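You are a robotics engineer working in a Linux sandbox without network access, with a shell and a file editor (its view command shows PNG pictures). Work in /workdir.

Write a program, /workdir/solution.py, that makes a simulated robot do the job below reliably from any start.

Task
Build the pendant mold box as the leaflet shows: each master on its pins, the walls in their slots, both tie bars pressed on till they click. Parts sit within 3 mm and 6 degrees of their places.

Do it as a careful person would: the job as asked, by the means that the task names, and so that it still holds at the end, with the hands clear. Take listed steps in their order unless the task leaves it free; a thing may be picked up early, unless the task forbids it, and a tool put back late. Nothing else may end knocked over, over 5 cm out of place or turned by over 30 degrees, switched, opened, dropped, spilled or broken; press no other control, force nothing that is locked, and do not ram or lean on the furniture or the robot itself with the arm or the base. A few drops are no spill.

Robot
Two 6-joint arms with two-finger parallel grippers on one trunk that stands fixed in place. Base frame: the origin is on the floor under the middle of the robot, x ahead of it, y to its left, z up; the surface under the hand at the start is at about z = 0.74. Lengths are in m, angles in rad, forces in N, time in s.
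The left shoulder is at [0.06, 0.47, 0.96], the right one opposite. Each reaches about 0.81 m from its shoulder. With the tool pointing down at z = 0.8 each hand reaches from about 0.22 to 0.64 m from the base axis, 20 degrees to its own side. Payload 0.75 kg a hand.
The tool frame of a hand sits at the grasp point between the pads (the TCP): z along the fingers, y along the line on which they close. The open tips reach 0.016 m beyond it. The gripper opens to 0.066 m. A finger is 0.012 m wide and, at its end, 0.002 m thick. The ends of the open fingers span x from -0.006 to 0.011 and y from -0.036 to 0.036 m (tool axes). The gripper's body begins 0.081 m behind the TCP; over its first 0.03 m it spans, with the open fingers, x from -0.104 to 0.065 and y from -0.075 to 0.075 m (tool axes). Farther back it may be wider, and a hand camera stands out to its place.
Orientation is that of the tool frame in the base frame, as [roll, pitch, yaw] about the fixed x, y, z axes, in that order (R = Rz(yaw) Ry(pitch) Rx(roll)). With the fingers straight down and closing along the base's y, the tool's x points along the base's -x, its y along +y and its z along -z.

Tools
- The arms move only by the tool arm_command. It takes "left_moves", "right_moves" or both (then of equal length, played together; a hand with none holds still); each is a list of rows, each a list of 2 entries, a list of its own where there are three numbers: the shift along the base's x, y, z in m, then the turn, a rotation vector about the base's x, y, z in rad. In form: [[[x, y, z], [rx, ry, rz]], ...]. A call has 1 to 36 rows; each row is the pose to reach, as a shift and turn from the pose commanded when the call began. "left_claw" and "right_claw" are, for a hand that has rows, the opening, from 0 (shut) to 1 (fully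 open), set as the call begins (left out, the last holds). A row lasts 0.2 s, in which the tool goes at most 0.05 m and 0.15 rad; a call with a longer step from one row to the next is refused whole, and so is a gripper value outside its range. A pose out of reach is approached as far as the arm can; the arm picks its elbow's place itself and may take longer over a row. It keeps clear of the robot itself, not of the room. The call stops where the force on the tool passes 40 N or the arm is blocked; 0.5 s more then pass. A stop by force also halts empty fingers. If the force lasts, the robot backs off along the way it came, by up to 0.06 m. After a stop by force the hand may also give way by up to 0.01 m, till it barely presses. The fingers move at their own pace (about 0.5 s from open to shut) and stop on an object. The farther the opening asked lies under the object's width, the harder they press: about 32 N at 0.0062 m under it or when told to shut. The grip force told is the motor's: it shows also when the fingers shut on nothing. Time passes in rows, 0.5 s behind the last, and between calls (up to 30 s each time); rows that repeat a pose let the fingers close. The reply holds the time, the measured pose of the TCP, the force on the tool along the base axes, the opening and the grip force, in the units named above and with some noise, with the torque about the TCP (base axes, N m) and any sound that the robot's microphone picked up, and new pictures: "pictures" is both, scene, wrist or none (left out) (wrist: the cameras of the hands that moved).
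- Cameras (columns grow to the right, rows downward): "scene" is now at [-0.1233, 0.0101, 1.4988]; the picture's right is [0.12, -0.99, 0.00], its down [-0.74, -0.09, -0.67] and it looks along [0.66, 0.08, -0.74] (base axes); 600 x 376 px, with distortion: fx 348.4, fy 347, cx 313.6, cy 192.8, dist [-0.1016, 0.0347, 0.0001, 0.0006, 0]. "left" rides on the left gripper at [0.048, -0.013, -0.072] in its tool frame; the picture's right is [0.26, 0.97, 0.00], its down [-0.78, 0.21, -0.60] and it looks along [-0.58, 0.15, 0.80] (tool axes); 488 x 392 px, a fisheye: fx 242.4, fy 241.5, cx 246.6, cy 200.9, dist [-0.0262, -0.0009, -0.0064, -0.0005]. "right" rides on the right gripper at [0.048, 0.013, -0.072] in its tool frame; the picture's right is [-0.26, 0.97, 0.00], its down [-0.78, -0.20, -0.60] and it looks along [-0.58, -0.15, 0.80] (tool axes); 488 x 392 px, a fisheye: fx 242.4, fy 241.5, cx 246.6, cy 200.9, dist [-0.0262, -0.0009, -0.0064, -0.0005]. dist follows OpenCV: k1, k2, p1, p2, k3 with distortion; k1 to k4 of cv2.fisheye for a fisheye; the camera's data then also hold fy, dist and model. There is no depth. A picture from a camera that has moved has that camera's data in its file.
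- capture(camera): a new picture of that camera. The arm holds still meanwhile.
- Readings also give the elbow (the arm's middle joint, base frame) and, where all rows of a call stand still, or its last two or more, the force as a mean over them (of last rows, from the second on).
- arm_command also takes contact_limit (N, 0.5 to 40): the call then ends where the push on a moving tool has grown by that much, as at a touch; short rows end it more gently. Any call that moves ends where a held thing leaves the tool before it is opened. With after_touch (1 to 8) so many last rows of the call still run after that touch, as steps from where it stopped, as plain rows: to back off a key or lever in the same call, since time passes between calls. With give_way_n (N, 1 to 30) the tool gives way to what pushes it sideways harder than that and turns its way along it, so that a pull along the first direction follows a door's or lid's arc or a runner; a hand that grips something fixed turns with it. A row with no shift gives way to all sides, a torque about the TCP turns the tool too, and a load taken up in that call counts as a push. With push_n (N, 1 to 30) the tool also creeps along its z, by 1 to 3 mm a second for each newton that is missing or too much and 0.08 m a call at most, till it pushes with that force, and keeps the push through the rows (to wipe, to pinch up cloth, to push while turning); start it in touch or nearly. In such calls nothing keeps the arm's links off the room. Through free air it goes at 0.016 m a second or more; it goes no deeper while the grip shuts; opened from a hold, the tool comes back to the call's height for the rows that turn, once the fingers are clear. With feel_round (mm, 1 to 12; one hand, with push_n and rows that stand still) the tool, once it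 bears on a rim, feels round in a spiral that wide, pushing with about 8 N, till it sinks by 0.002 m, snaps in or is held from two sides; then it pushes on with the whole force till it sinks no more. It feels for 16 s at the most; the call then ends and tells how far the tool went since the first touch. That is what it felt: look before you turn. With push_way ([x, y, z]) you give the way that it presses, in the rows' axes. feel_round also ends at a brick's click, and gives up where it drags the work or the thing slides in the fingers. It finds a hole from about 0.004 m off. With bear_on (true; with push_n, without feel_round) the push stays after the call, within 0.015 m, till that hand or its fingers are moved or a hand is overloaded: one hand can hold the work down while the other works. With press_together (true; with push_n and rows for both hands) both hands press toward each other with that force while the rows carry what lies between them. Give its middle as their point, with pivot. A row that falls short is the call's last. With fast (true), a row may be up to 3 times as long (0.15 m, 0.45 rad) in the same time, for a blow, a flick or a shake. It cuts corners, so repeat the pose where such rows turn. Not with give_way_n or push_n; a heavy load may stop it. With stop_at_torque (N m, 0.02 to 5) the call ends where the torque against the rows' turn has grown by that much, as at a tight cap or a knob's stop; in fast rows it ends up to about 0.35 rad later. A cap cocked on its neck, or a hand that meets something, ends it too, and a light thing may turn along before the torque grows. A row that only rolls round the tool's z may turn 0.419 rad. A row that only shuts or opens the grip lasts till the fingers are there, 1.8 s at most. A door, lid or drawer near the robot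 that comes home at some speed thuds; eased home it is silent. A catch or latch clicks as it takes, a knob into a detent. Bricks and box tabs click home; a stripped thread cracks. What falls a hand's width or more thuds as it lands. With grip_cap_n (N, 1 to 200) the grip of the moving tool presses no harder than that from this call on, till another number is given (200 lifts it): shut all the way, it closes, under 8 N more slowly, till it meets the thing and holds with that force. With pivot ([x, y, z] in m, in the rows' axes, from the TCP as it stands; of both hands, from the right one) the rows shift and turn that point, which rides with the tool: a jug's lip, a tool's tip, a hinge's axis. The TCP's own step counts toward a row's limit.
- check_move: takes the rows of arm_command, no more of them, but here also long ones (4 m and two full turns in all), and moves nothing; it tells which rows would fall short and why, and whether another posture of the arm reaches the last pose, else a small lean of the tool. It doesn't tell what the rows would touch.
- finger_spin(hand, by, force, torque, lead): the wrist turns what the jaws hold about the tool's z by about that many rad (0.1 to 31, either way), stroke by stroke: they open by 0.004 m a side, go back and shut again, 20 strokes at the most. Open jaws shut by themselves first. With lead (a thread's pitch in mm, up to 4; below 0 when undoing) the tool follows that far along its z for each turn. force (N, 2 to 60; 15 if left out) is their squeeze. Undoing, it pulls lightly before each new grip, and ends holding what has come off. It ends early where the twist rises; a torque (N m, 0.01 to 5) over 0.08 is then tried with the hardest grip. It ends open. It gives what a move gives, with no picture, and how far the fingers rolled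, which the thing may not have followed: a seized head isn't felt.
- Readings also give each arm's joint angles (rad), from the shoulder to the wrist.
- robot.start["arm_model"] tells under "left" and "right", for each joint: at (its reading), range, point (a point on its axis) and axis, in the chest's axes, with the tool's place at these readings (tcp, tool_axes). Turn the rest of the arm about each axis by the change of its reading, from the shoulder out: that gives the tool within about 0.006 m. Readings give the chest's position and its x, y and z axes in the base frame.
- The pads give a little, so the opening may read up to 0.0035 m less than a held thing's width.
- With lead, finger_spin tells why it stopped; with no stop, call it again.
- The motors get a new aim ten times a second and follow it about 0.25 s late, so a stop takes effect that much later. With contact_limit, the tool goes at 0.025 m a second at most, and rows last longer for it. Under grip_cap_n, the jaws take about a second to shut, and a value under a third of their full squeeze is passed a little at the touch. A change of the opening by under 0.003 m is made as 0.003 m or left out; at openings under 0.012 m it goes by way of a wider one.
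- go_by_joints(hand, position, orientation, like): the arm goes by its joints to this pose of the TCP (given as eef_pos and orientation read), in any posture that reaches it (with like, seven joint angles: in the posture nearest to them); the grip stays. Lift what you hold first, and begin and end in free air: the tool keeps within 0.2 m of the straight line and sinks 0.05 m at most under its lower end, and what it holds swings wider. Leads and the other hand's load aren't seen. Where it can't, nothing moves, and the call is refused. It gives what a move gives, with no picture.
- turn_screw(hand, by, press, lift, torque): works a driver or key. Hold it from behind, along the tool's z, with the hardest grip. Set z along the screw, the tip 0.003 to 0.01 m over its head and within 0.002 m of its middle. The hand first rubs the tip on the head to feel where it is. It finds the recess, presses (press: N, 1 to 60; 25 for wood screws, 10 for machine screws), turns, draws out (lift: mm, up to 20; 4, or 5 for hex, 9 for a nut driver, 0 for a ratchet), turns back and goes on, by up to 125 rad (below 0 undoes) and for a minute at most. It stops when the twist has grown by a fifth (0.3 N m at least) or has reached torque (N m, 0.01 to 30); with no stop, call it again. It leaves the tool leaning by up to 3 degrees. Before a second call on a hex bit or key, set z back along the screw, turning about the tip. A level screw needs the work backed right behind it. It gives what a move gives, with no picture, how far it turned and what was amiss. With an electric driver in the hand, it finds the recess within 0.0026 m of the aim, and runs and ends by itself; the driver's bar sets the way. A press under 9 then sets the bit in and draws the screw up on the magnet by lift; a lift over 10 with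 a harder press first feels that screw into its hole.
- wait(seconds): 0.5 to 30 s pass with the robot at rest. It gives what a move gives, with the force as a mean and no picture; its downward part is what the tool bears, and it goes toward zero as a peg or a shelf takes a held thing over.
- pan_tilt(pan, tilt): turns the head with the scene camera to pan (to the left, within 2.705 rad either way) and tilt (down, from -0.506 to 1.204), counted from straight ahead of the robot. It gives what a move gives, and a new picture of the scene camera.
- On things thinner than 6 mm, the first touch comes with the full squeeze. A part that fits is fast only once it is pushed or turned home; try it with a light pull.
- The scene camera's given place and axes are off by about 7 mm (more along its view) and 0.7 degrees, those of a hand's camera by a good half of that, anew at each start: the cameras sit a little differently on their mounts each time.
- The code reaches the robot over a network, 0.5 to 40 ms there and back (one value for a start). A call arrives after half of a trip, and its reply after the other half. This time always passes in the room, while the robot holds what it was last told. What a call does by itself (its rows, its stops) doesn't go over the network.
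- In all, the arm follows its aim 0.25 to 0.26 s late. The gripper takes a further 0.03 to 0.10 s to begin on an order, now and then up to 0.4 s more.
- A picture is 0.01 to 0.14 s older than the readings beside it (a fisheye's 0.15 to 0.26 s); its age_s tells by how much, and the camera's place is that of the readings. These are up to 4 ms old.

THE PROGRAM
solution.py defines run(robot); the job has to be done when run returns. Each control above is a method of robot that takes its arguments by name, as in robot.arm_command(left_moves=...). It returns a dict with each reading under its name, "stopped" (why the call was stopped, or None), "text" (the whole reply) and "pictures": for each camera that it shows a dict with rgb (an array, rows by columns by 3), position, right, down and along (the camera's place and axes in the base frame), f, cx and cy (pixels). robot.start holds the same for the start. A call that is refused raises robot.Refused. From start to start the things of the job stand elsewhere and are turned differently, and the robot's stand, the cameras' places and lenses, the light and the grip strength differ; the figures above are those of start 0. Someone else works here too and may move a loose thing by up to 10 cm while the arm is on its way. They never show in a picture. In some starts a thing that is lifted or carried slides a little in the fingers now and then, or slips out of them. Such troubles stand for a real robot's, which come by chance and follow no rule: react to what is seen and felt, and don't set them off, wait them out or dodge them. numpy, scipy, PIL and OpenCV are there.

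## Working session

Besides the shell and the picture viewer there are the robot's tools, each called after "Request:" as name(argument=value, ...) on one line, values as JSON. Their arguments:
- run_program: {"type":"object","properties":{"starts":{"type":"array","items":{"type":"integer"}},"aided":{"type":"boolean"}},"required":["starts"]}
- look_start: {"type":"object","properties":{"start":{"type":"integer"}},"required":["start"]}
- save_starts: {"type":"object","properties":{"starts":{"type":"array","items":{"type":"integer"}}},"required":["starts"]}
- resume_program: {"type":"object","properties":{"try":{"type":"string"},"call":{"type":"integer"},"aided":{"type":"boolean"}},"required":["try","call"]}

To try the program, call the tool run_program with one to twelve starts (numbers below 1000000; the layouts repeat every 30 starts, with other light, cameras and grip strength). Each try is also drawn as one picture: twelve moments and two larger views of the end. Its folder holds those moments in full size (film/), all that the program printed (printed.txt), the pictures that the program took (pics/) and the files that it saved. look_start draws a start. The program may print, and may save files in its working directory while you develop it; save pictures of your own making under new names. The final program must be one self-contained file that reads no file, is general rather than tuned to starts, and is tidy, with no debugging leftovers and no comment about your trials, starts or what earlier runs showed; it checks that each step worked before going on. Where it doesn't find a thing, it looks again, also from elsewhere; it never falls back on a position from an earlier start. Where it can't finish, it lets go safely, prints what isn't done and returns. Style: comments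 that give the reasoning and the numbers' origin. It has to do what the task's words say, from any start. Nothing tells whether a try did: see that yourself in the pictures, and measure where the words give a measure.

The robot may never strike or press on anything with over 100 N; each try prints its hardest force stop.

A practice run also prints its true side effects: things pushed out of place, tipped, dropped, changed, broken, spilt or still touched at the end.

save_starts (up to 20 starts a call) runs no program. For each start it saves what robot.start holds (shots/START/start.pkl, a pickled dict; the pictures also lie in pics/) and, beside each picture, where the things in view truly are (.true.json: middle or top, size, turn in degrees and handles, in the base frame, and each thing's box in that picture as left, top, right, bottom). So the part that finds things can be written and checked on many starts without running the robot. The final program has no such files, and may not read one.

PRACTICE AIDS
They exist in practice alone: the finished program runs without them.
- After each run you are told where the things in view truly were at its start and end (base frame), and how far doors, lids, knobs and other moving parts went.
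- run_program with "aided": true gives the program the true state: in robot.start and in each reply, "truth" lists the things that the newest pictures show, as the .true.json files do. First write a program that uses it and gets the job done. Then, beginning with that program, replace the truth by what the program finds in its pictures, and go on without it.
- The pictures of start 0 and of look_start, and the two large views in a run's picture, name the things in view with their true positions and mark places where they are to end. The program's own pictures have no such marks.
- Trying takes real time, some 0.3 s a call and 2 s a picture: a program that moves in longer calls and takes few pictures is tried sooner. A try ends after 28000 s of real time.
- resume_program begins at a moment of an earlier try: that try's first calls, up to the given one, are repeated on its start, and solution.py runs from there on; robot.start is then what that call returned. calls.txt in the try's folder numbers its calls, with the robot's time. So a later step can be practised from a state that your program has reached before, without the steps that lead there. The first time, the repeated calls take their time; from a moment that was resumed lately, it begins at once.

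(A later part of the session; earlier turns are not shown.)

```bash
cd /workdir && cat src/3_arm.py src/4_map.py
```

```text
# ---------------------------------------------------------------- arm kinematics and motion
# Link sizes are those of robot.start["arm_model"]: the upper arm goes 0.3 m up and 0.06 m ahead,
# the forearm is 0.3 m long, and the TCP lies 0.2 m from the wrist.

SHOULDER = {"left": np.array([0.06, 0.47, 0.96]), "right": np.array([0.06, -0.47, 0.96])}
UPPER, CRANK, FORE, WRIST = np.hypot(0.3, 0.06), np.arctan2(0.06, 0.3), 0.3, 0.2
OPENING = 0.066
TOUCH = np.zeros(3)  # as a force: a move that may meet something
CRUISE = 1.07  # height of the wrist at which the tips and a held wall clear the finished box by 2 cm


def forward(hand, q):
    return (shift(*SHOULDER[hand]) @ turn(2, q[0]) @ turn(1, q[1]) @ shift(0.06, 0, 0.3) @ turn(1, q[2])
            @ shift(z=FORE) @ turn(2, q[3]) @ turn(1, q[4]) @ turn(2, q[5]) @ shift(z=WRIST))


def inverse(hand, T):
    """Joint angles (elbow up) for one pose or an array of them; beyond reach the elbow comes out straight."""
    R = T[..., :3, :3]
    w = T[..., :3, 3] - WRIST * R[..., 2] - SHOULDER[hand]
    bend = np.arccos(np.clip((norm(w) ** 2 - UPPER ** 2 - FORE ** 2) / (2 * UPPER * FORE), -1, 1))
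    swing = np.arctan2(w[..., 1], w[..., 0])
    slope = np.arctan2(norm(w[..., :2]), w[..., 2]) + np.arctan2(UPPER * np.sin(bend), FORE + UPPER * np.cos(bend))
    y = np.stack([-np.sin(swing), np.cos(swing), 0 * swing], -1)
    z = np.stack([np.cos(swing) * np.sin(slope), np.sin(swing) * np.sin(slope), np.cos(slope)], -1)
    W = np.stack([np.cross(y, z), y, z], -2) @ R
    return np.stack([swing, slope - bend - CRANK, bend + CRANK, np.arctan2(W[..., 1, 2], W[..., 0, 2]),
                     np.arccos(np.clip(W[..., 2, 2], -1, 1)), np.arctan2(W[..., 2, 1], -W[..., 2, 0])], -1)


def jacobian(hand, q):
    return np.array([change(forward(hand, q), forward(hand, q + 1e-5 * v)) * 1e5 for v in np.eye(6)]).T


def slack(q):
    """How far (rad) a posture stays from the stretched arm and from the joints' ends."""
    return np.min([q[..., 2] - 0.42, 2 * (1.22 - q[..., 1]), 2.98 - np.abs(q[..., 5]), q[..., 4] - 0.3,
                   2.15 - q[..., 4], 1.5 - np.abs(q[..., 3])], axis=0)


def raised(tools):
    tools = np.array(tools)
    tools[..., 2, 3] = CRUISE + WRIST * tools[..., 2, 2]
    return tools


class Head:
    """The scene camera; its offset is a small move in its own frame."""

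    name, held = "scene", None

    def __init__(self, offset, slots):
        self.offset, self.slots, self.pose = offset, slots, np.eye(4)

    def camera(self):
        return self.pose @ from_vector(self.offset)


class Arm:
    """Moves one arm to true poses, in spite of its soft joints.

    A joint comes to rest short of its command by its friction band, and the whole arm sags. Bands
    and sag are learnt from every free move and added to the next command. A move ends with the
    command in the middle of the bands, where the joints neither creep nor push.
    """

    # Joint steps below these (0.25 mm at the tool) are left out: the motors don't follow them.
    LEAST = np.array([0.5, 0.5, 0.7, 1.2, 1.2, 2.0]) * 1e-3
    STIFFNESS = np.array([160, 240, 240, 40, 90, 30])  # N m / rad, from how the read torques grow in a push
    SCATTER = np.array([1.0, 1.0, 1.5, 4, 4, 3]) * 1e-3  # of one arrival, in m and rad

    def __init__(self, robot, name, offset, slots):
        self.robot, self.name = robot, name
        self.offset, self.slots = offset, slots  # true less read joint angles; the Map keeps them up to date
        self.mount, self.glances = nominal_mount(name), []
        self.held, self.leeway = None, None  # a Thing, and how well its seat in the hand is known
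        self.q, self.travel, self.sounds, self.failures = None, 0.0, [], []
        self.sag, self.band = np.zeros(6), np.array([4.2, 10.5, 5.8, 2, 3, 5.4]) * 1e-3
        self.doubt = np.diag(np.r_[[6] * 3, [15] * 3, 0.3 * self.band / 1e-3] * 1e-3) ** 2
        self.read(robot.start)
        self.command = pose(DOWN[:3, :3], self.aim(self.q)[:3, 3])  # the hands start out pointing down

    def read(self, reply):
        R = Rotation.from_euler("xyz", reply[self.name + "_orientation"]).as_matrix()
        self.reading = pose(R, reply[self.name + "_eef_pos"])
        q = inverse(self.name, self.reading)
        self.travel += 0 if self.q is None else norm(q - self.q)
        self.q, self.gap = q, reply[self.name + "_finger_gap"]
        self.force = np.array(reply[self.name + "_wrist_force"])

    def tool(self):
        return forward(self.name, self.q + self.offset)

    def camera(self):
        return self.tool() @ self.mount

    def above(self, T, more=0.0):
        """The pose at cruising height or more, drawn toward the shoulder if it would be out of reach there."""
        T = shift(z=more) @ raised(T)
        while inverse(self.name, T)[2] < 0.42:
            T = shift(*3 * MM * unit(SHOULDER[self.name][:2] - (T[:2, 3] - WRIST * T[:2, 2]))) @ T
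        return T

    def calibrate(self, data):
        """Finds how the camera sits on the hand from the open fingers; a mean of pictures blurs the rest away."""
        self.glances.append(data["rgb"].astype(np.float32))
        picture, nominal = Picture(dict(data, rgb=np.mean(self.glances, 0))), nominal_mount(self.name)
        edges = finger_edges(self.gap).moved(inv(nominal))
        edges = edges[picture.free(picture.project(edges.point))]
        trials = grid(span(6 * MM, MM), span(6 * MM, MM), span(15 * MM, 1.5 * MM), [0])
        start = flat(*trials[search_edges(picture, np.eye(4), edges[::2], trials).argmax()])
        fit = fit_edges(picture, start, lambda T: edges, spread([2.2, 2.2, 4.6], 0.4), prior_pose=np.eye(4))
        if fit.share > 0.5:
            self.mount = nominal @ inv(fit.T)

    def aim(self, q):
        """The command that holds these joint readings against gravity."""
        weight = np.array([0, 0.028 * norm(forward(self.name, q)[:2, 3] - SHOULDER[self.name][:2]),
                           0.04 * np.sin(q[1] + q[2]) - 0.03, 0, 0, 0])
        return nudged(forward(self.name, q - weight), -self.sag)

    def send(self, commands, **options):
        """Plays commanded poses, a call for each 30 rows; tells whether they all ran."""
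        rows = []
        for A, B in zip([self.command] + commands, commands):
            step = change(A, B)
            count = 1 + int(max(norm(step[:3]) / 0.045, norm(step[3:]) / 0.14))  # the limits of one row
            rows += [nudged(A, step * (k + 1) / count) for k in range(count)]
        for first in range(0, len(rows), 30):
            part = rows[first:first + 30]
            moves = [change(self.command, T).reshape(2, 3).tolist() for T in part]
            reply = self.robot.arm_command(**{self.name + "_moves": moves}, **options)
            self.read(reply)
            self.sounds += re.findall(r"\b(snap|click|pop)", " ".join(re.findall("heard: .*", reply["text"])))
            if reply["stopped"] or "as far as the arm can" in reply["text"]:
                self.command = self.reading  # the robot has done the same
                self.doubt[:6, :6] += np.diag(3 * self.SCATTER) ** 2
                return False
            self.command = part[-1]
        return True

    def path(self, start, end, step):
        """Joint angles on the way, slow at both ends.

        The wrist goes straight, so it stays within reach, and the hand turns about the upright the
        way round that its last joint allows, so that what it holds stays level.
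        """
        A, B = (forward(self.name, q) @ shift(z=-WRIST) for q in (start, end))
        yaw = end[0] - start[0] - end[5] + start[5]
        rest = change(A, pose((turn(2, -yaw) @ B)[:3, :3], B[:3, 3]))
        count = int(np.ceil(1.25 * max(norm(rest[:3]) / step, abs(yaw + rest[5]) / 0.1, norm(rest[3:]) / 0.07, 0.1)))
        t = np.arange(1, count + 1) / count
        wrists = [nudged(nudged(A, s * rest), np.r_[0, 0, 0, 0, 0, s * yaw]) for s in t - np.sin(2 * np.pi * t) / 25]
        return list(inverse(self.name, np.array(wrists) @ shift(z=WRIST)))

    def lead(self, q, force):
        """How far each joint's command has to lie ahead for the tool to push with this force, and not aside."""
        return force @ jacobian(self.name, q)[:3] / self.STIFFNESS

    def follow(self, targets, step=0.03, force=None, **options):
        """Goes through true tool poses, pushing with a force; with none it is free, and the arrival teaches the friction."""
        ends = [inverse(self.name, T) - self.offset for T in targets]
        if slack(np.array(ends)).min() < -0.15:
            raise Trouble("a pose is out of the %s arm's reach" % self.name)
        mark, way, commands = self.q, np.zeros(6), []
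        for q in sum((self.path(a, b, step) for a, b in zip([self.q] + ends, ends)), []):
            moved = np.abs(q - mark) > self.LEAST
            way, mark = np.where(moved, np.sign(q - mark), way), np.where(moved, q, mark)
            commands.append(self.aim(q + self.band * way + (0 if force is None else self.lead(q, force))))
        self.doubt[:6, :6] += np.diag(2 * self.SCATTER) ** 2 * min(norm(ends[-1] - self.q) + 0.02, 1)
        done = self.send(commands + [commands[-1]] * 2 + [self.aim(ends[-1])] * (force is None), **options)
        if done and force is None:
            self.learn(ends[-1], way)
        return done

    def learn(self, q, way):
        """One Kalman step on the sag and the bands, from how the arrival missed."""
        wanted, J = forward(self.name, q), jacobian(self.name, q)
        H, idle = np.c_[np.eye(6), -J * way], J * self.band * (way == 0)
        gain = self.doubt @ H.T @ np.linalg.inv(H @ self.doubt @ H.T + np.diag(self.SCATTER ** 2) + idle @ idle.T)
        step = gain @ change(wanted, self.reading)
        self.sag, self.band = self.sag + step[:6], np.clip(self.band + step[6:], 0, 0.03)
        self.doubt -= gain @ H @ self.doubt

    def miss(self, target):
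        """Distance from a pose, with turns counted at 50 mm."""
        error = change(self.tool(), target)
        return np.hypot(norm(error[:3]), 0.05 * norm(error[3:]))

    def move(self, *targets, step=0.03, within=4 * MM, **options):
        """A free move, touched up till it ends close enough."""
        for _ in range(4):
            if not self.follow(targets, step, **options):
                raise Trouble("the %s arm was stopped on its way" % self.name)
            if self.miss(targets[-1]) < within:
                break
            targets = targets[-1:]

    def clicked(self):
        """Whether the last sound was that of a catch taking, not of one letting go."""
        return bool(self.sounds) and self.sounds[-1] != "pop"

    def press(self, most):
        """Pushes down harder and harder, and straight by the force readings, till it clicks; then eases off."""
        q, start, force = self.q, self.reading[2, 3], np.zeros(3)
        for _ in range(9):
            force -= np.clip((0, 0, most + 3) - self.force, -6, 6) * (0.5, 0.5, 1)
            if not self.send([self.aim(q + self.lead(q, force))] * 3) or self.clicked() or self.force[2] > most:
                break
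            trace("press", self)
            if start - self.reading[2, 3] > 9 * MM:
                break  # the tips have slid off
        self.send([self.aim(self.q)] * 2)

    def claw(self, gap):
        return {self.name + "_claw": float(np.clip(gap / OPENING, 0, 1))}

    def grip(self, gap):
        self.send([self.command] * 4, **self.claw(gap))


# ---------------------------------------------------------------- the map of the table

class Thing:
    """One thing of the job: loose on the table, or carried at its seat by the base, the rack or a hand."""

    def __init__(self, model, slots):
        self.model, self.slots = model, slots
        self.known, self.carrier, self.seat = False, None, None


class View:
    """A picture, the eye that took it, and the things that it has confirmed."""

    def __init__(self, data, eye):
        self.picture, self.eye, self.seen = Picture(data), eye, set()


class Map:
    """One Kalman filter over the errors of both arms and the head and the pose of every thing.

    Each sighting corrects the arm as well as the thing, so that right after a look the hand's pose
    and the poses of the things near it agree, whatever the motors read.
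    """

    ARM_ERROR = np.array([15, 15, 15, 30, 30, 45]) * 1e-3  # joint readings: 2 to 6 degrees at the tool
    TABLE_BOX = (0.45, 0.03), (0.32, 0.46)  # centre and half size of all that the hands can reach

    def __init__(self, robot):
        self.robot = robot
        models = [LEAFLET, BASE, RACK, *MASTERS, BAR, BAR] + [model for model, _ in RACK_SEATS]
        self.things = [Thing(model, 18 + 6 * k + np.arange(6)) for k, model in enumerate(models)]
        self.leaflet, self.base, self.rack = self.things[:3]
        for wall_thing, (_, seat) in zip(self.things[-4:], RACK_SEATS):
            wall_thing.carrier, wall_thing.seat = self.rack, seat
        self.x = np.zeros(18 + 6 * len(models))
        self.P = np.zeros((len(self.x),) * 2)
        self.P[:18, :18] = np.diag(np.r_[self.ARM_ERROR, self.ARM_ERROR, 0.007, 0.007, 0.012, [0.7 * DEG] * 3] ** 2)
        self.left, self.right = (Arm(robot, name, self.x[k:k + 6], k + np.arange(6)) for name, k in zip(HANDS, (0, 6)))
        self.head = Head(self.x[12:18], 12 + np.arange(6))
        for arm in (self.left, self.right):
            arm.calibrate(robot.start["pictures"][arm.name])

    def pose(self, thing):
        if thing.carrier is None:
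            x, y, z, roll, pitch, yaw = self.x[thing.slots]
            return flat(x, y, z, yaw) @ turn(1, pitch) @ turn(0, roll)
        return (thing.carrier.tool() if isinstance(thing.carrier, Arm) else self.pose(thing.carrier)) @ thing.seat

    def put(self, eye, thing, T, mm, deg, askew=False):
        """Forgets what was known of a thing: by this eye's reckoning it now lies loose about here.

        Unless it is askew it rests flat on the table, which fixes its height, roll and pitch.
        """
        thing.known, thing.carrier = True, None
        free = np.array([1, 1, askew, askew, askew, 1], bool)
        self.x[thing.slots] = np.where(free, np.r_[T[:3, 3], Rotation.from_matrix(T[:3, :3]).as_euler("xyz")],
                                       (0, 0, thing.model.rest, 0, 0, 0))
        self.P[thing.slots] = self.P[:, thing.slots] = 0
        self.P[thing.slots, thing.slots] = free / np.diag(spread(mm, deg))
        # It shares that eye's errors.
        H, share = self.expect(eye, thing)[1], np.eye(len(self.x))
        share[np.ix_(thing.slots[free], eye.slots)] = -np.linalg.pinv(H[:, thing.slots[free]]) @ H[:, eye.slots]
        self.P = share @ self.P @ share.T

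    def loose(self):
        return [thing for thing in self.things if thing.carrier is None]

    def load(self, carrier):
        return [thing for thing in self.things if thing.carrier is carrier]

    def missing(self):
        return [thing for thing in self.loose() if not thing.known]

    def shape(self, thing):
        """Edges and solids of a thing with all that it carries; edges that the load covers are left out."""
        edges, solids = [thing.model.edges], [(solid, np.eye(4)) for solid in thing.model.solids]
        for part in self.load(thing):
            edges[0] = edges[0][part.model.solids[0].distance(apply(inv(part.seat), edges[0].point)) > 2.5 * MM]
            edges.append(part.model.edges.moved(part.seat))
            solids.append((part.model.solids[0], part.seat))
        return join(edges), solids

    def solids(self, *without):
        """All that stands on the table, as (solid, pose) pairs."""
        result = []
        for thing in self.loose():
            if thing.known:
                result += [(solid, self.pose(part)) for part in [thing] + self.load(thing) if part not in without
                           for solid in part.model.solids]
        return result

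    def screens(self, eye, thing):
        """What may hide a thing from an eye, in the camera's frame."""
        result = self.solids(thing, *self.load(thing)) + [PLATFORM]
        for arm in (self.left, self.right):
            result += fingers(arm.tool(), arm.gap + 3 * MM * bool(arm.held))  # a grip reads too narrow
            if arm.held not in (None, thing):
                result.append((arm.held.model.solids[0], self.pose(arm.held)))
        back = inv(eye.camera())
        return [(solid, back @ T) for solid, T in result]

    def expect(self, eye, thing):
        """A thing's pose in the camera's frame, and how that depends on the state."""
        T = inv(eye.camera()) @ self.pose(thing)
        H = np.zeros((6, len(self.x)))
        for k in (*eye.slots, *thing.slots):
            self.x[k] += 1e-5
            H[:, k] = to_vector(inv(eye.camera() @ T) @ self.pose(thing)) * 1e5
            self.x[k] -= 1e-5
        return T, H

    def observe(self, view, thing, start=None):
        """Fits a thing where it is expected and learns from it. Gives None if too little of it is in view."""
        edges, solids = self.shape(thing)
        T, H = self.expect(view.eye, thing)
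        screens = self.screens(view.eye, thing)
        if len(visible_edges(view.picture, T, edges, solids, screens)) < np.clip(0.25 * len(edges), 30, 200):
            return None
        for _ in range(2):
            cover = H @ self.P @ H.T + model_error(view.picture, T, thing.model)
            fit = locate(view.picture, T, cover, edges, solids, screens, start)
            moved, prior = to_vector(inv(T) @ fit.T), np.linalg.inv(cover)
            surprising = moved @ prior @ moved > 25  # one in 3000 by chance
            if fit.share < (0.5 if thing in (self.base, self.rack) else 0.62) + 0.15 * surprising:
                return False
            if not surprising:
                break
            # A good fit in an odd place: the thing has been nudged, or the arm reads worse than usual.
            self.P[thing.slots, thing.slots] += np.array([norm(moved[:2]), norm(moved[:2]), 0, 0, 0, moved[5]]) ** 2
            self.P[view.eye.slots, view.eye.slots] += 6e-3 ** 2
            start = fit.T
        else:
            return False
        gain = self.P @ H.T @ prior
        self.x += gain @ moved
        self.P -= gain @ (cover - np.linalg.inv(fit.info + prior)) @ gain.T
        view.seen.add(thing)
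        return True

    def observe_held(self, view):
        """Fits the part in the hand that took the picture.

        It is as it was, or has swung about the line on which the pads close, or has slid between
        them; each bolder account has to fit clearly better.
        """
        arm, part = view.eye, view.eye.held
        down = -arm.tool()[2]
        pads = shift(PAD_X, 0, TIP - 5 * MM) @ turn(1, np.arctan2(down[0], down[2])) @ turn(0, np.pi / 2)  # y is down
        seat, screens = inv(pads) @ part.seat, self.screens(arm, part)
        edges, solids = close_up(part.model).moved(seat), [(part.model.solids[0], seat)]
        if part.model in WALLS:  # seen edge-on, and deep enough in the fingers to slide far
            bolder = (spread(0.3, [0.3, 0.3, 6]), 0.1, None), (spread([1.5, 7, 0.4], [1, 1, 12]), 0.16, part.model.hue)
        else:
            bolder = (spread(0.3, [0.3, 0.3, 6]), 0.15, None), (spread([3, 3, 0.5], [2, 4, 8]), 0.25, None)
        merit, best = 0.42, None
        for leeway, penalty, hue in ((arm.leeway, 0, None), *bolder):
            if merit < 0.95 - penalty:
                fit = locate(view.picture, inv(arm.mount) @ pads, np.linalg.inv(leeway), edges, solids, screens, hue=hue)
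                merit, best = max((merit, best), ((fit.share + fit.plain) / 2 - penalty, fit), key=lambda entry: entry[0])
        if best:
            part.seat, arm.leeway = arm.mount @ best.T @ seat, spread(0.15, 0.15)
            view.seen.add(part)

    def sits(self, view, part):
        """Whether the picture shows a part of the base's load within 2.5 mm of its seat; None if it hardly shows."""
        T, screens, (edges, solids) = self.expect(view.eye, part)[0], self.screens(view.eye, part), self.shape(part)
        if len(visible_edges(view.picture, T, edges, solids, screens)) < 25:
            return None
        fit = locate(view.picture, T, np.linalg.inv(spread(1.0, [1, 1, 2])), edges, solids, screens)
        top = contour(part.model.outline, part.model.height).point
        return fit.share > 0.55 and norm(apply(inv(T) @ fit.T, top) - top).max() < 2.5 * MM

    def candidates(self, view, thing, centre, half):
        """Good fits of a thing's model anywhere in a box of the table, each as merit, fit and thing."""
        model, camera, picture = thing.model, view.eye.camera(), view.picture
        edges, solids = self.shape(thing)
        screens = self.screens(view.eye, thing)
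        level = edges[(np.abs(edges.point[:, 2] - model.level) < 0.1 * MM) & (edges.kind != LINE)]
        # The base's outline looks the same both ways round; the drawn lines decide in the fit.
        ways = (0, np.pi) if thing is self.base else (0,)
        sector = 2 * np.pi / len(model.turns) / len(ways)
        yaws = np.linspace(0, sector, int(sector * model.radius / (5 * MM)) + 1, endpoint=False)
        if thing is self.leaflet:
            yaws, centre, half = span(30 * DEG, 1.5 * DEG) - np.pi / 2, (0.65, 0), (0.17, 0.35)  # behind, facing us
        loose = 8 if view.eye is self.head else 3
        # Only its holes tell how a flower or a disc is turned, and they are too fine for the first search.
        cover = np.linalg.inv(spread([25 if thing is self.leaflet else loose, loose, 8],
                                     [1.5, 1.5, 40 if model in MASTERS else 2]))
        small = model.hue is not None
        for x, y, yaw in likely_poses(picture, camera, level, model.rest + model.level, yaws, centre, half, 12):
            for way in ways:
                T = inv(camera) @ flat(x, y, model.rest, yaw + way)
                shown = len(visible_edges(picture, T, level, solids, screens)) / len(level)
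                if shown < (0.7 if small else 0.5) or small and norm(T[:3, 3]) > 0.46:  # farther off, masters look alike
                    continue
                fit = locate(picture, T, cover, edges, solids, screens)
                coloured = [(model, np.eye(4))] * small + [(part.model, part.seat) for part in self.load(thing)]
                if fit.share > (0.84 if small else 0.68) and all(
                        hue_fits(picture, fit.T @ seat, part, screens) for part, seat in coloured):
                    yield fit.share + 0.1 * shown, fit, thing

    def find(self, view, things, centre, half):
        """Looks for things in a box of the table; where two models fit the same spot, the better one takes it."""
        fits = [entry for thing in things for entry in self.candidates(view, thing, centre, half)]
        for _, fit, thing in sorted(fits, key=lambda entry: -entry[0]):
            T = view.eye.camera() @ fit.T
            if thing not in view.seen and not self.taken(thing, T):
                self.put(view.eye, thing, T, 10, 3)
                thing.known = bool(self.observe(view, thing, fit.T))

    def taken(self, thing, T):
        return any(other.known and other is not thing and norm(self.pose(other)[:2, 3] - T[:2, 3]) < 18 * MM
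                   for other in self.loose())

    def capture(self, eye):
        data = self.robot.capture(camera=eye.name)["pictures"][eye.name]
        if eye is self.head:
            eye.pose = Picture(data).pose
        else:
            # The readings' error changes with the posture, by about 0.4 degrees a joint over one radian.
            self.P[eye.slots, eye.slots] += 7e-3 ** 2 * min(eye.travel, 2) + 1.5e-3 ** 2
            eye.travel = 0
            if eye.gap > 0.98 * OPENING and len(eye.glances) < 5:
                eye.calibrate(data)
        return View(data, eye)

    def look(self, eye, near=0.33):
        """Takes a picture and brings the map up to date for all that lies near enough to be judged."""
        view = self.capture(eye)
        if eye.held:
            self.observe_held(view)
        for thing in self.loose():
            if thing.known and norm(self.pose(thing)[:3, 3] - eye.camera()[:3, 3]) < near and thing is not self.leaflet:
                if self.observe(view, thing) is False and (thing is not self.rack or self.load(thing)):
                    thing.known = False  # someone has moved it
        wanted = [thing for thing in self.missing() if eye is not self.head or thing.model.hue is None]
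        self.find(view, wanted, *self.TABLE_BOX)
        return view
```

```bash
cd /workdir && cat src/5_plan.py
```

```text
# ---------------------------------------------------------------- choosing grasps, spots and paths

def hand_points():
    """Points on the underside of the shut hand, and which way each moves as it opens."""
    ends = np.array([[(7, 0, 16), (18, 5, -38)], [(-3, 0, 16), (-29, 7, -57)], [(7, 2.3, 16), (18, 25.4, -38)],
                     [(-3, 2.3, 16), (-20, 26.5, -57)], [(2, 2.3, 16), (0, 26, -42)]])
    finger = np.vstack([np.linspace(a, b, 9) for a, b in ends] + [
        grid([23, 26], [6, 16, 26.5], [-43]), grid([-34, -8, 18], [6, 30], [-57])])
    body = np.vstack([grid(np.linspace(-104, 65, 8), np.linspace(-75, 75, 7), [-81]),
                      grid([35, 70], [-30, 0, 30], [-58]), grid([-80, 90], [-50, 0, 50], [-130])])  # with the camera
    sides = np.r_[np.ones(len(finger)), -np.ones(len(finger)), np.zeros(len(body))]
    return np.vstack([finger, finger * (1, -1, 1), body]) * MM, np.outer(sides, (0, 0.5, 0))


class Space:
    """How far a point is, sideways, from all that reaches up to its height.

    Nothing on the table overhangs, so a pose that is clear can also be reached from straight above.
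    """

    PIXEL, CORNER, SHAPE = 2 * MM, np.array([0.0, -0.65]), (480, 650)
    LEVELS = TABLE + np.r_[np.arange(1, 100, 4), np.arange(100, 300, 25)] * MM
    HAND, OPENS = hand_points()

    def __init__(self, solids, floor=TABLE):
        top = np.zeros(self.SHAPE)
        for solid, T in solids:
            cells = self.cell(apply(T, solid.points))
            box = tuple(slice(c.min(), c.max() + 1) for c in cells)
            xy = np.stack(np.mgrid[box], -1) * self.PIXEL + self.CORNER
            planes = solid.planes @ inv(T)
            room = -(xy @ planes[:, :2].T + planes[:, 3])
            roof, side = planes[:, 2] > 0.05, np.abs(planes[:, 2]) <= 0.05
            inside = (room[..., side] > -self.PIXEL / 2).all(-1)
            top[box] = np.maximum(top[box], (room[..., roof] / planes[roof, 2]).min(-1) * inside)
        self.distance = self.PIXEL * np.array([cv2.distanceTransform(
            np.uint8(top <= max(level, floor + MM)), cv2.DIST_L2, 5) for level in self.LEVELS])

    def cell(self, X):
        return tuple(np.clip(np.round((X[..., k] - self.CORNER[k]) / self.PIXEL), 0, self.SHAPE[k] - 1).astype(int)
                     for k in (0, 1))

    def room(self, poses, points):
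        """The least distance of these points, for each of the poses."""
        X = points @ poses[:, :3, :3].transpose(0, 2, 1) + poses[:, None, :3, 3]
        level = np.maximum(np.searchsorted(self.LEVELS, X[..., 2] - 3 * MM) - 1, 0)
        return (self.distance[(level, *self.cell(X))] * (X[..., 2] > TABLE - MM)).min(1)

    def hand_room(self, tools, gaps):
        gaps = np.broadcast_to(gaps, len(tools))
        return np.concatenate([self.room(tools[k:k + 4000], self.HAND + self.OPENS * gaps[k:k + 4000, None, None])
                               for k in range(0, max(len(tools), 1), 4000)])


class Grasps:
    """Ways to hold a thing: tool poses in its frame, the widths gripped, and how much each is disliked."""

    def __init__(self, grips, tips, pitches=(0,), rolls=(0,)):
        """A grip is (closing direction in degrees, x, y, width in mm, cost); tips is their height in the thing."""
        rows = []
        for (angle, x, y, width, cost), flip, pitch, roll in itertools.product(grips, (-90, 90), pitches, rolls):
            # A lean lowers one corner of the 10 mm wide tips, or one of the open fingers.
            lift = 5 * abs(np.sin(pitch * DEG)) + (width / 2 + 6) * abs(np.sin(roll * DEG))
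            tool = hand_pose(x * MM, y * MM, (tips + lift) * MM, (angle + flip) * DEG, pitch * DEG, roll * DEG)
            rows.append((tool @ shift(-PAD_X, 0, -TIP), width * MM, cost + (pitch / 35) ** 2 + (roll / 18) ** 2))
        self.tools, self.widths, self.costs = map(np.array, zip(*rows))


def wall_grasps(model):
    """Best a little off the middle, so that both ends show; nearer an end and with a lean, the hand reaches farther."""
    half = model.outline[:, 0].max() / MM
    grasps = Grasps([(90, s * (half - end), 0, 5, cost) for s in (1, -1) for end, cost in ((48, 0), (32, 0.3))],
                    23, LEANS[1:])
    grasps.costs += 3 * (grasps.tools[:, 0, 0] * grasps.tools[:, 0, 3] < 0)
    return grasps


LEANS = (-35, -26, -18, -9, 0, 9, 18, 26)  # beyond these the camera or the housing nears the table
BAR_GRIPS = [(90, x, 0, 22, 0.25 * (abs(x) / 30) ** 2) for x in (-60, -45, -28, -12, 0, 12, 28, 45, 60)]
# The grips are where the outlines have two parallel sides; one on a sharp tip is second choice.
GRASPS = {
    HEART: Grasps([(0, 0, 7.6, 38, 0)] + [grip for s in (1, -1) for grip in (
        (12 * s, 0, 7.4, 38, 0.1), (48 * s, 1.5 * s, 5.5, 32, 0.1), (72 * s, 6 * s, 0, 36, 0.5))], 2.5, LEANS),
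    FLOWER: Grasps([(a, 0, 0, 33, 0) if a % 60 else (a, 0, 0, 36, 1) for a in range(0, 180, 30)], 2.5, LEANS),
    TEARDROP: Grasps([(a, 0, -5.5, 29, 0) for a in range(-30, 31, 15)] + [(90, 0, 0, 40, 0.6)], 2.5, LEANS),
    DISC: Grasps([(a, 0, 0, 34, 0) for a in range(0, 180, 20)], 2.5, LEANS),
    BAR: Grasps(BAR_GRIPS[2:-2], 4, LEANS),
    LONG_WALL: wall_grasps(LONG_WALL), SHORT_WALL: wall_grasps(SHORT_WALL)}
# Just to move it on the table, a bar may also be taken by an end and with a sideways lean.
MOVING_GRASPS = {**GRASPS, BAR: Grasps(BAR_GRIPS, 2.5, LEANS + (34,), (-20, -14, -7, 0, 7, 14, 20))}
POST_GRASPS = [Grasps([(a, *post[:2, 3] / MM, 20, 0) for a in (0, 90)], 24, LEANS) for post in POSTS]
PRESSES = Grasps([(a, x, 0, 0, (x / 20) ** 2) for a in range(0, 180, 30) for x in (-24, -12, 0, 12, 24)], 14, LEANS)
IMPOSSIBLE = -20  # any merit below this
PLAY = 7 * MM  # on each side of a thing as the fingers come down; half of it when they let go


def backed(tools):
    """Where the hand takes its last look before it slides onto a thing along its fingers."""
    return tools @ shift(z=-0.03)


def platform_room(tools, gaps):
    """The least distance from the robot's platform, at these poses and on the way there."""
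    points = Space.HAND + Space.OPENS * gaps[:, None, None]
    room = []
    for poses, underside in ((tools, PLATFORM_UNDERSIDE), (backed(tools), TABLE)):
        x, z = ((points * poses[:, None, k, :3]).sum(-1) + poses[:, k, 3:] for k in (0, 2))
        room.append(np.hypot(np.maximum(x - PLATFORM_EDGE, 0), z - np.clip(z, underside, PLATFORM_TOP)).min(1))
    return np.minimum(*room)


def ease(arm, space, tools, gaps, least, spare=0.13):
    """How easily tool poses can be come down to: 2 is freely, 0 with just the margins, IMPOSSIBLE not at all.

    The margins are `least` from things, `spare` from the joints' ends, and 11 mm from the platform,
    which the robot shuns by its own, less exact readings. Half of them may be given up at a price.
    """
    shape, tools = tools.shape[:-2], tools.reshape(-1, 4, 4)
    gaps = np.broadcast_to(gaps, shape).ravel()
    reach = np.minimum(slack(inverse(arm.name, tools)), slack(inverse(arm.name, raised(tools))) + 0.09)
    room, able = np.zeros(len(tools)), reach > 0.45 * spare
    room[able] = space.hand_room(tools[able], gaps[able])
    near = (room > 0) & (tools[:, 0, 3] < 0.34)
    room[near] = np.minimum(room[near], platform_room(tools[near], gaps[near]) - 11 * MM + least)
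    kept = np.minimum(np.minimum(reach / spare, room / least), 1)
    merit = (np.sqrt(np.clip((reach - spare) / 0.35, 0, 1)) + np.sqrt(np.clip((room - least) / (9 * MM), 0, 1))
             - 6 * (1 - kept))
    for T in arm.failures:  # what went wrong once is tried in another way
        merit -= np.exp(-(norm(tools[:, :3, 3] - T[:3, 3]) / 0.03) ** 2 - 4 * ((tools - T)[:, :3, :3] ** 2).sum((1, 2)))
    return np.where(kept > 0.45, merit, 5 * IMPOSSIBLE).reshape(shape)


class Plan:
    """One pick and place: who takes what by which grasp, and where it goes."""

    def __init__(self, merit, arm, part, grasps, index, goal):
        self.merit, self.arm, self.part, self.goal = merit, arm, part, goal
        self.grasp, self.width = grasps.tools[index], grasps.widths[index]


def best_of(plans):
    return max(plans, key=lambda plan: plan.merit)


def ways_round(model, place):
    return np.array([place @ turn(2, angle) for angle in model.turns])


class Planner:
    """Chooses the hand and grasp for each part, and makes room or reach where there is none."""

    def __init__(self, world):
        self.world, self.arms = world, (world.left, world.right)
        # The table is convex, so it lies under all that is between the things as they first stood.
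        self.table = ConvexHull(np.vstack([apply(world.pose(thing), contour(thing.model.outline, 0).point)[:, :2]
                                           for thing in world.loose() if thing.known])).equations
        # Which grasps have room at each place, either way round, when the parts before it are in.
        base, self.roomy = flat(0.45, 0, BASE.rest, 0), []
        solids = [(solid, base) for solid in BASE.solids]
        for model, place in PLACES:
            grasps, space = GRASPS[model], Space(solids, BASE.rest)
            self.roomy.append(np.array([space.hand_room(base @ goal @ grasps.tools, grasps.widths + PLAY) > 4 * MM
                                        for goal in ways_round(model, place)]))
            solids.append((model.solids[0], base @ place))

    def route(self, arm, target):
        """Poses that lead to a target: up, across and down, by way of points nearer the shoulder if need be."""
        def drawn_in(T, by):
            return shift(*by * unit(SHOULDER[arm.name][:2] - T[:2, 3]), by) @ T

        space, options = Space(self.world.solids() + [PLATFORM]), []
        ends = [max(T, arm.above(T), key=lambda T: T[2, 3]) for T in (arm.tool(), target)]
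        for by in (0, 0.04, 0.08, 0.13):
            stops = [ends[0], *(drawn_in(T, by) for T in ends if by), ends[1]]
            q = inverse(arm.name, np.array(stops))
            q = np.array(sum((arm.path(a, b, 0.02) for a, b in zip(q, q[1:])), []))
            tools = np.array([forward(arm.name, row) for row in q])
            room = space.hand_room(tools, arm.gap)
            if arm.held:
                room = np.minimum(room, space.room(tools @ arm.held.seat, contour(arm.held.model.outline, -8 * MM).point))
            # The ends are what they are; only what is tighter than both counts against a route.
            options.append((min(room.min() - min(room[0], room[-1], 0.03), 0) + min(slack(q).min(), 0) - 0.02 * by, stops))
        return max(options, key=lambda option: option[0])[1] + [target]

    def on_table(self, xy, margin=0.0):
        return (xy @ self.table[:, :2].T + self.table[:, 2]).max(-1) < -margin

    def placing(self, arm, part, place, base=None):
        """For each grasp, the ease of setting the part in its place, and the better way round to do so."""
        world, grasps, goals = self.world, GRASPS[part.model], ways_round(part.model, place)
        if base is None:
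            base, solids = world.pose(world.base), world.solids(part)
        else:
            solids = [(solid, base @ T) for solid, T in world.shape(world.base)[1]]
        space, tools = Space(solids, BASE.rest), base @ goals[:, None] @ grasps.tools
        merit = np.minimum(*(ease(arm, space, tools, grasps.widths + more, 2.5 * MM) for more in (0, PLAY)))
        return merit.max(0) - grasps.costs, goals[merit.argmax(0)]

    def picking(self, arm, part, grasps):
        """For each grasp, the ease of taking the part from where it is."""
        space = Space(self.world.solids(part))
        return ease(arm, space, self.world.pose(part) @ grasps.tools, grasps.widths + 2 * PLAY, 4 * MM)

    def direct(self, arm, part, place):
        """A hand's best way to take a part from where it is to its place."""
        grasps = GRASPS[part.model]
        merit, goals = self.placing(arm, part, place)
        merit += self.picking(arm, part, grasps)
        best = merit.argmax()
        return Plan(merit[best], arm, part, grasps, best, goals[best])

    def onward(self, arm, goals, floor):
        """The best of these poses for the part in a hand, as it is held now: merit and index."""
        tools = goals @ inv(arm.held.seat)
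        merit = ease(arm, Space(self.world.solids(), floor), tools, arm.gap + PLAY, 1.0 * MM, 0.06)
        merit -= norm(goals[:, :2, 3] - arm.tool()[:2, 3])
        return merit.max(), merit.argmax()

    def pressing(self, arm, bar):
        """Where a hand best sets its shut fingertips on a bar."""
        tools = self.world.pose(bar) @ PRESSES.tools
        merit = ease(arm, Space(self.world.solids()), shift(z=8 * MM) @ tools, 0, 4 * MM, 0.1) - PRESSES.costs
        merit -= 0.05 * ((tools - arm.tool())[:, :3, :3] ** 2).sum((1, 2))  # spares a needless turn
        return Plan(merit.max(), arm, bar, PRESSES, merit.argmax(), None)

    def spots(self, model, space):
        """Free poses on the table."""
        xy = grid(np.arange(0.2, 0.62, 0.02), np.arange(-0.36, 0.4, 0.02))
        yaws = np.arange(0, 2 * np.pi / len(model.turns), 15 * DEG)
        spots = np.array([flat(x, y, TABLE, yaw) for x, y in xy[self.on_table(xy, 10 * MM)] for yaw in yaws])
        rim = contour(model.outline, 0, step=8 * MM).point
        spots = spots[(spots[:, 0, :3] @ rim.T).min(1) + spots[:, 0, 3] > PLATFORM_EDGE + 16 * MM]
        return spots[space.room(spots, rim) > 16 * MM]

    def free_spot(self, arm):
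        """A pose of the hand that puts what it holds on bare table nearby."""
        spots = self.spots(arm.held.model, Space(self.world.solids()))
        return spots[self.onward(arm, spots, TABLE)[1]] @ inv(arm.held.seat)

    def relay(self, part, place, base=None, keep_out=()):
        """The best way to put a part down where a hand can then take it to its place."""
        world, model, here = self.world, part.model, self.world.pose(part)
        now = Space(world.solids(part))
        later = Space(world.solids(part) + list(keep_out)) if keep_out else now
        spots = self.spots(model, later)
        onward = np.max([self.best_at(arm, later, spots, GRASPS[model], self.placing(arm, part, place, base)[0])[0]
                         for arm in self.arms], 0)
        # Any other spot is still worth something if it lies nearer to where both hands reach.
        onward = np.where(onward > IMPOSSIBLE, onward, -2 - 10 * norm(spots[:, :2, 3] - (0.3, 0)))
        plans, grasps = [], MOVING_GRASPS[model]
        for arm in self.arms:
            merit, index = self.best_at(arm, now, spots, grasps, self.picking(arm, part, grasps) - grasps.costs)
            merit += 1.5 * onward - norm(spots[:, :2, 3] - here[:2, 3])
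            best = merit.argmax()
            plans.append(Plan(merit[best], arm, part, grasps, index[best], spots[best]))
        return best_of(plans)

    @staticmethod
    def best_at(arm, space, spots, grasps, merits):
        """For each spot the best merit and grasp, among grasps that have these merits from elsewhere."""
        good = np.argsort(-merits)[:np.clip((merits > IMPOSSIBLE).sum(), 1, 60)]
        total = np.full((len(spots), len(good)), -200.0)
        near = norm(spots[:, :2, 3] - SHOULDER[arm.name][:2]) < 0.74
        total[near] = merits[good] + ease(arm, space, spots[near, None] @ grasps.tools[good],
                                          grasps.widths[good] + 2 * PLAY, 8 * MM)
        return total.max(1), good[total.argmax(1)]

    def overreach(self, todo):
        """A measure for poses of the base: by how much the hardest place to do lies beyond where a hand works well."""
        # Flat parts can be passed on over the table, but a wall has to come straight from the rack.
        strain = {(arm, wall): 0.02 * np.maximum(1.4 - self.picking(arm, wall, GRASPS[wall.model]), 0)
                  for wall in self.world.load(self.world.rack) for arm in self.arms}

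        def least(bases, k, wall=None):
            model, place = PLACES[k]
            grasps, result = GRASPS[model], np.ones(len(bases))
            for arm in self.arms:
                extra = 0.015 * grasps.costs + ~self.roomy[k] + strain.get((arm, wall), 0)
                tools = bases[:, None] @ (ways_round(model, place)[:, None] @ grasps.tools)[extra < 0.1]
                stretch = norm(tools[..., :2, 3] - WRIST * tools[..., :2, 2] - SHOULDER[arm.name][:2])
                over = np.maximum(stretch - 0.582, 0.1 * (0.2 - slack(inverse(arm.name, tools))))  # 2 cm short of straight
                result = np.minimum(result, (over + extra[extra < 0.1]).min(1, initial=1))
            return result

        def measure(bases):
            worst = [least(bases, k) for k in todo if PLACES[k][0] not in WALLS]
            for model in WALLS:
                places = [k for k in todo if PLACES[k][0] is model]
                walls = [part for part in self.world.load(self.world.rack) if part.model is model] + [None, None]
                if places:
                    worst.append(np.min([np.max([least(bases, *pair) for pair in zip(places, order)], 0)
                                         for order in itertools.permutations(walls[:len(places)])], 0))
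            return np.max(worst, 0)

        return measure

    def drag(self, todo, least):
        """The best straight pull on a post, of `least` cm or more: a Plan, the base's poses on the way, and the parts that lie in it."""
        world, start = self.world, self.world.pose(self.world.base)
        parts = [thing for thing in world.loose() if thing.model.hue is not None]
        now = Space(world.solids())
        fixed = Space(world.solids(world.base, *parts, *world.load(world.base)) + [PLATFORM])
        rim = contour(BASE.outline, -PLATE, step=12 * MM).point
        marks = [apply(world.pose(part), contour(part.model.outline, 0, step=8 * MM).point) for part in parts]
        overreach, options = self.overreach(todo), []
        for (post, grasps), angle in itertools.product(zip(POSTS, POST_GRASPS), np.arange(0, 360, 10) * DEG):
            way, poses = np.array([np.cos(angle), np.sin(angle), 0]), [start]
            if way @ unit(start[:3, :3] @ post[:3, 3]) < 0:
                continue  # pushed rather than pulled, the base would swerve
            for _ in range(24):
                # Sliding friction turns it toward the pull; 0.1 m is the radius at which it bears on the table.
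                lever = poses[-1][:3, :3] @ post[:3, 3]
                spin = np.cross(lever, way)[2] * 0.01 / (0.1 ** 2 + lever @ lever)
                poses.append(shift(*way * 0.01) @ poses[-1] @ post @ turn(2, spin) @ inv(post))
            poses = np.array(poses)
            room = fixed.room(poses, rim)
            gaps = np.array([[(np.abs(apply(inv(T), X)[:, :2]) - BASE.outline[2]).max(1).min() for X in marks]
                             for T in poses]).reshape(len(poses), -1)
            struck = np.maximum.accumulate(gaps < np.minimum(gaps[0] - MM, 0.015)) | (gaps < np.minimum(gaps[0], 0.03))
            over = overreach(poses)
            cost = (0.06 * np.arange(len(poses)) + 0.7 * struck.sum(1) + 150 * np.maximum(over, 0)
                    + 25 * np.maximum(over + 0.025, 0) + 100 * np.maximum(min(room[0], 0.025) - room, 0)
                    + np.abs(wrap(np.arctan2(poses[:, 1, 0], poses[:, 0, 0]) - yaw_of(start))))
            cost[(np.minimum.accumulate(room) < min(room[0], 12 * MM)) | ~self.on_table(poses[:, :2, 3], 0.05)] = np.inf
            end = least + cost[least:].argmin()
            for arm in self.arms:
                merit = np.minimum(ease(arm, now, start @ grasps.tools, 0.044, 5 * MM),
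                                   ease(arm, fixed, poses[end] @ grasps.tools, 0.044, 8 * MM)) - grasps.costs
                options.append((Plan(merit.max() - cost[end], arm, world.base, grasps, merit.argmax(), poses[end]),
                                poses[:end + 1], [part for part, hit in zip(parts, struck[end]) if hit]))
        return max(options, key=lambda option: option[0].merit)
```

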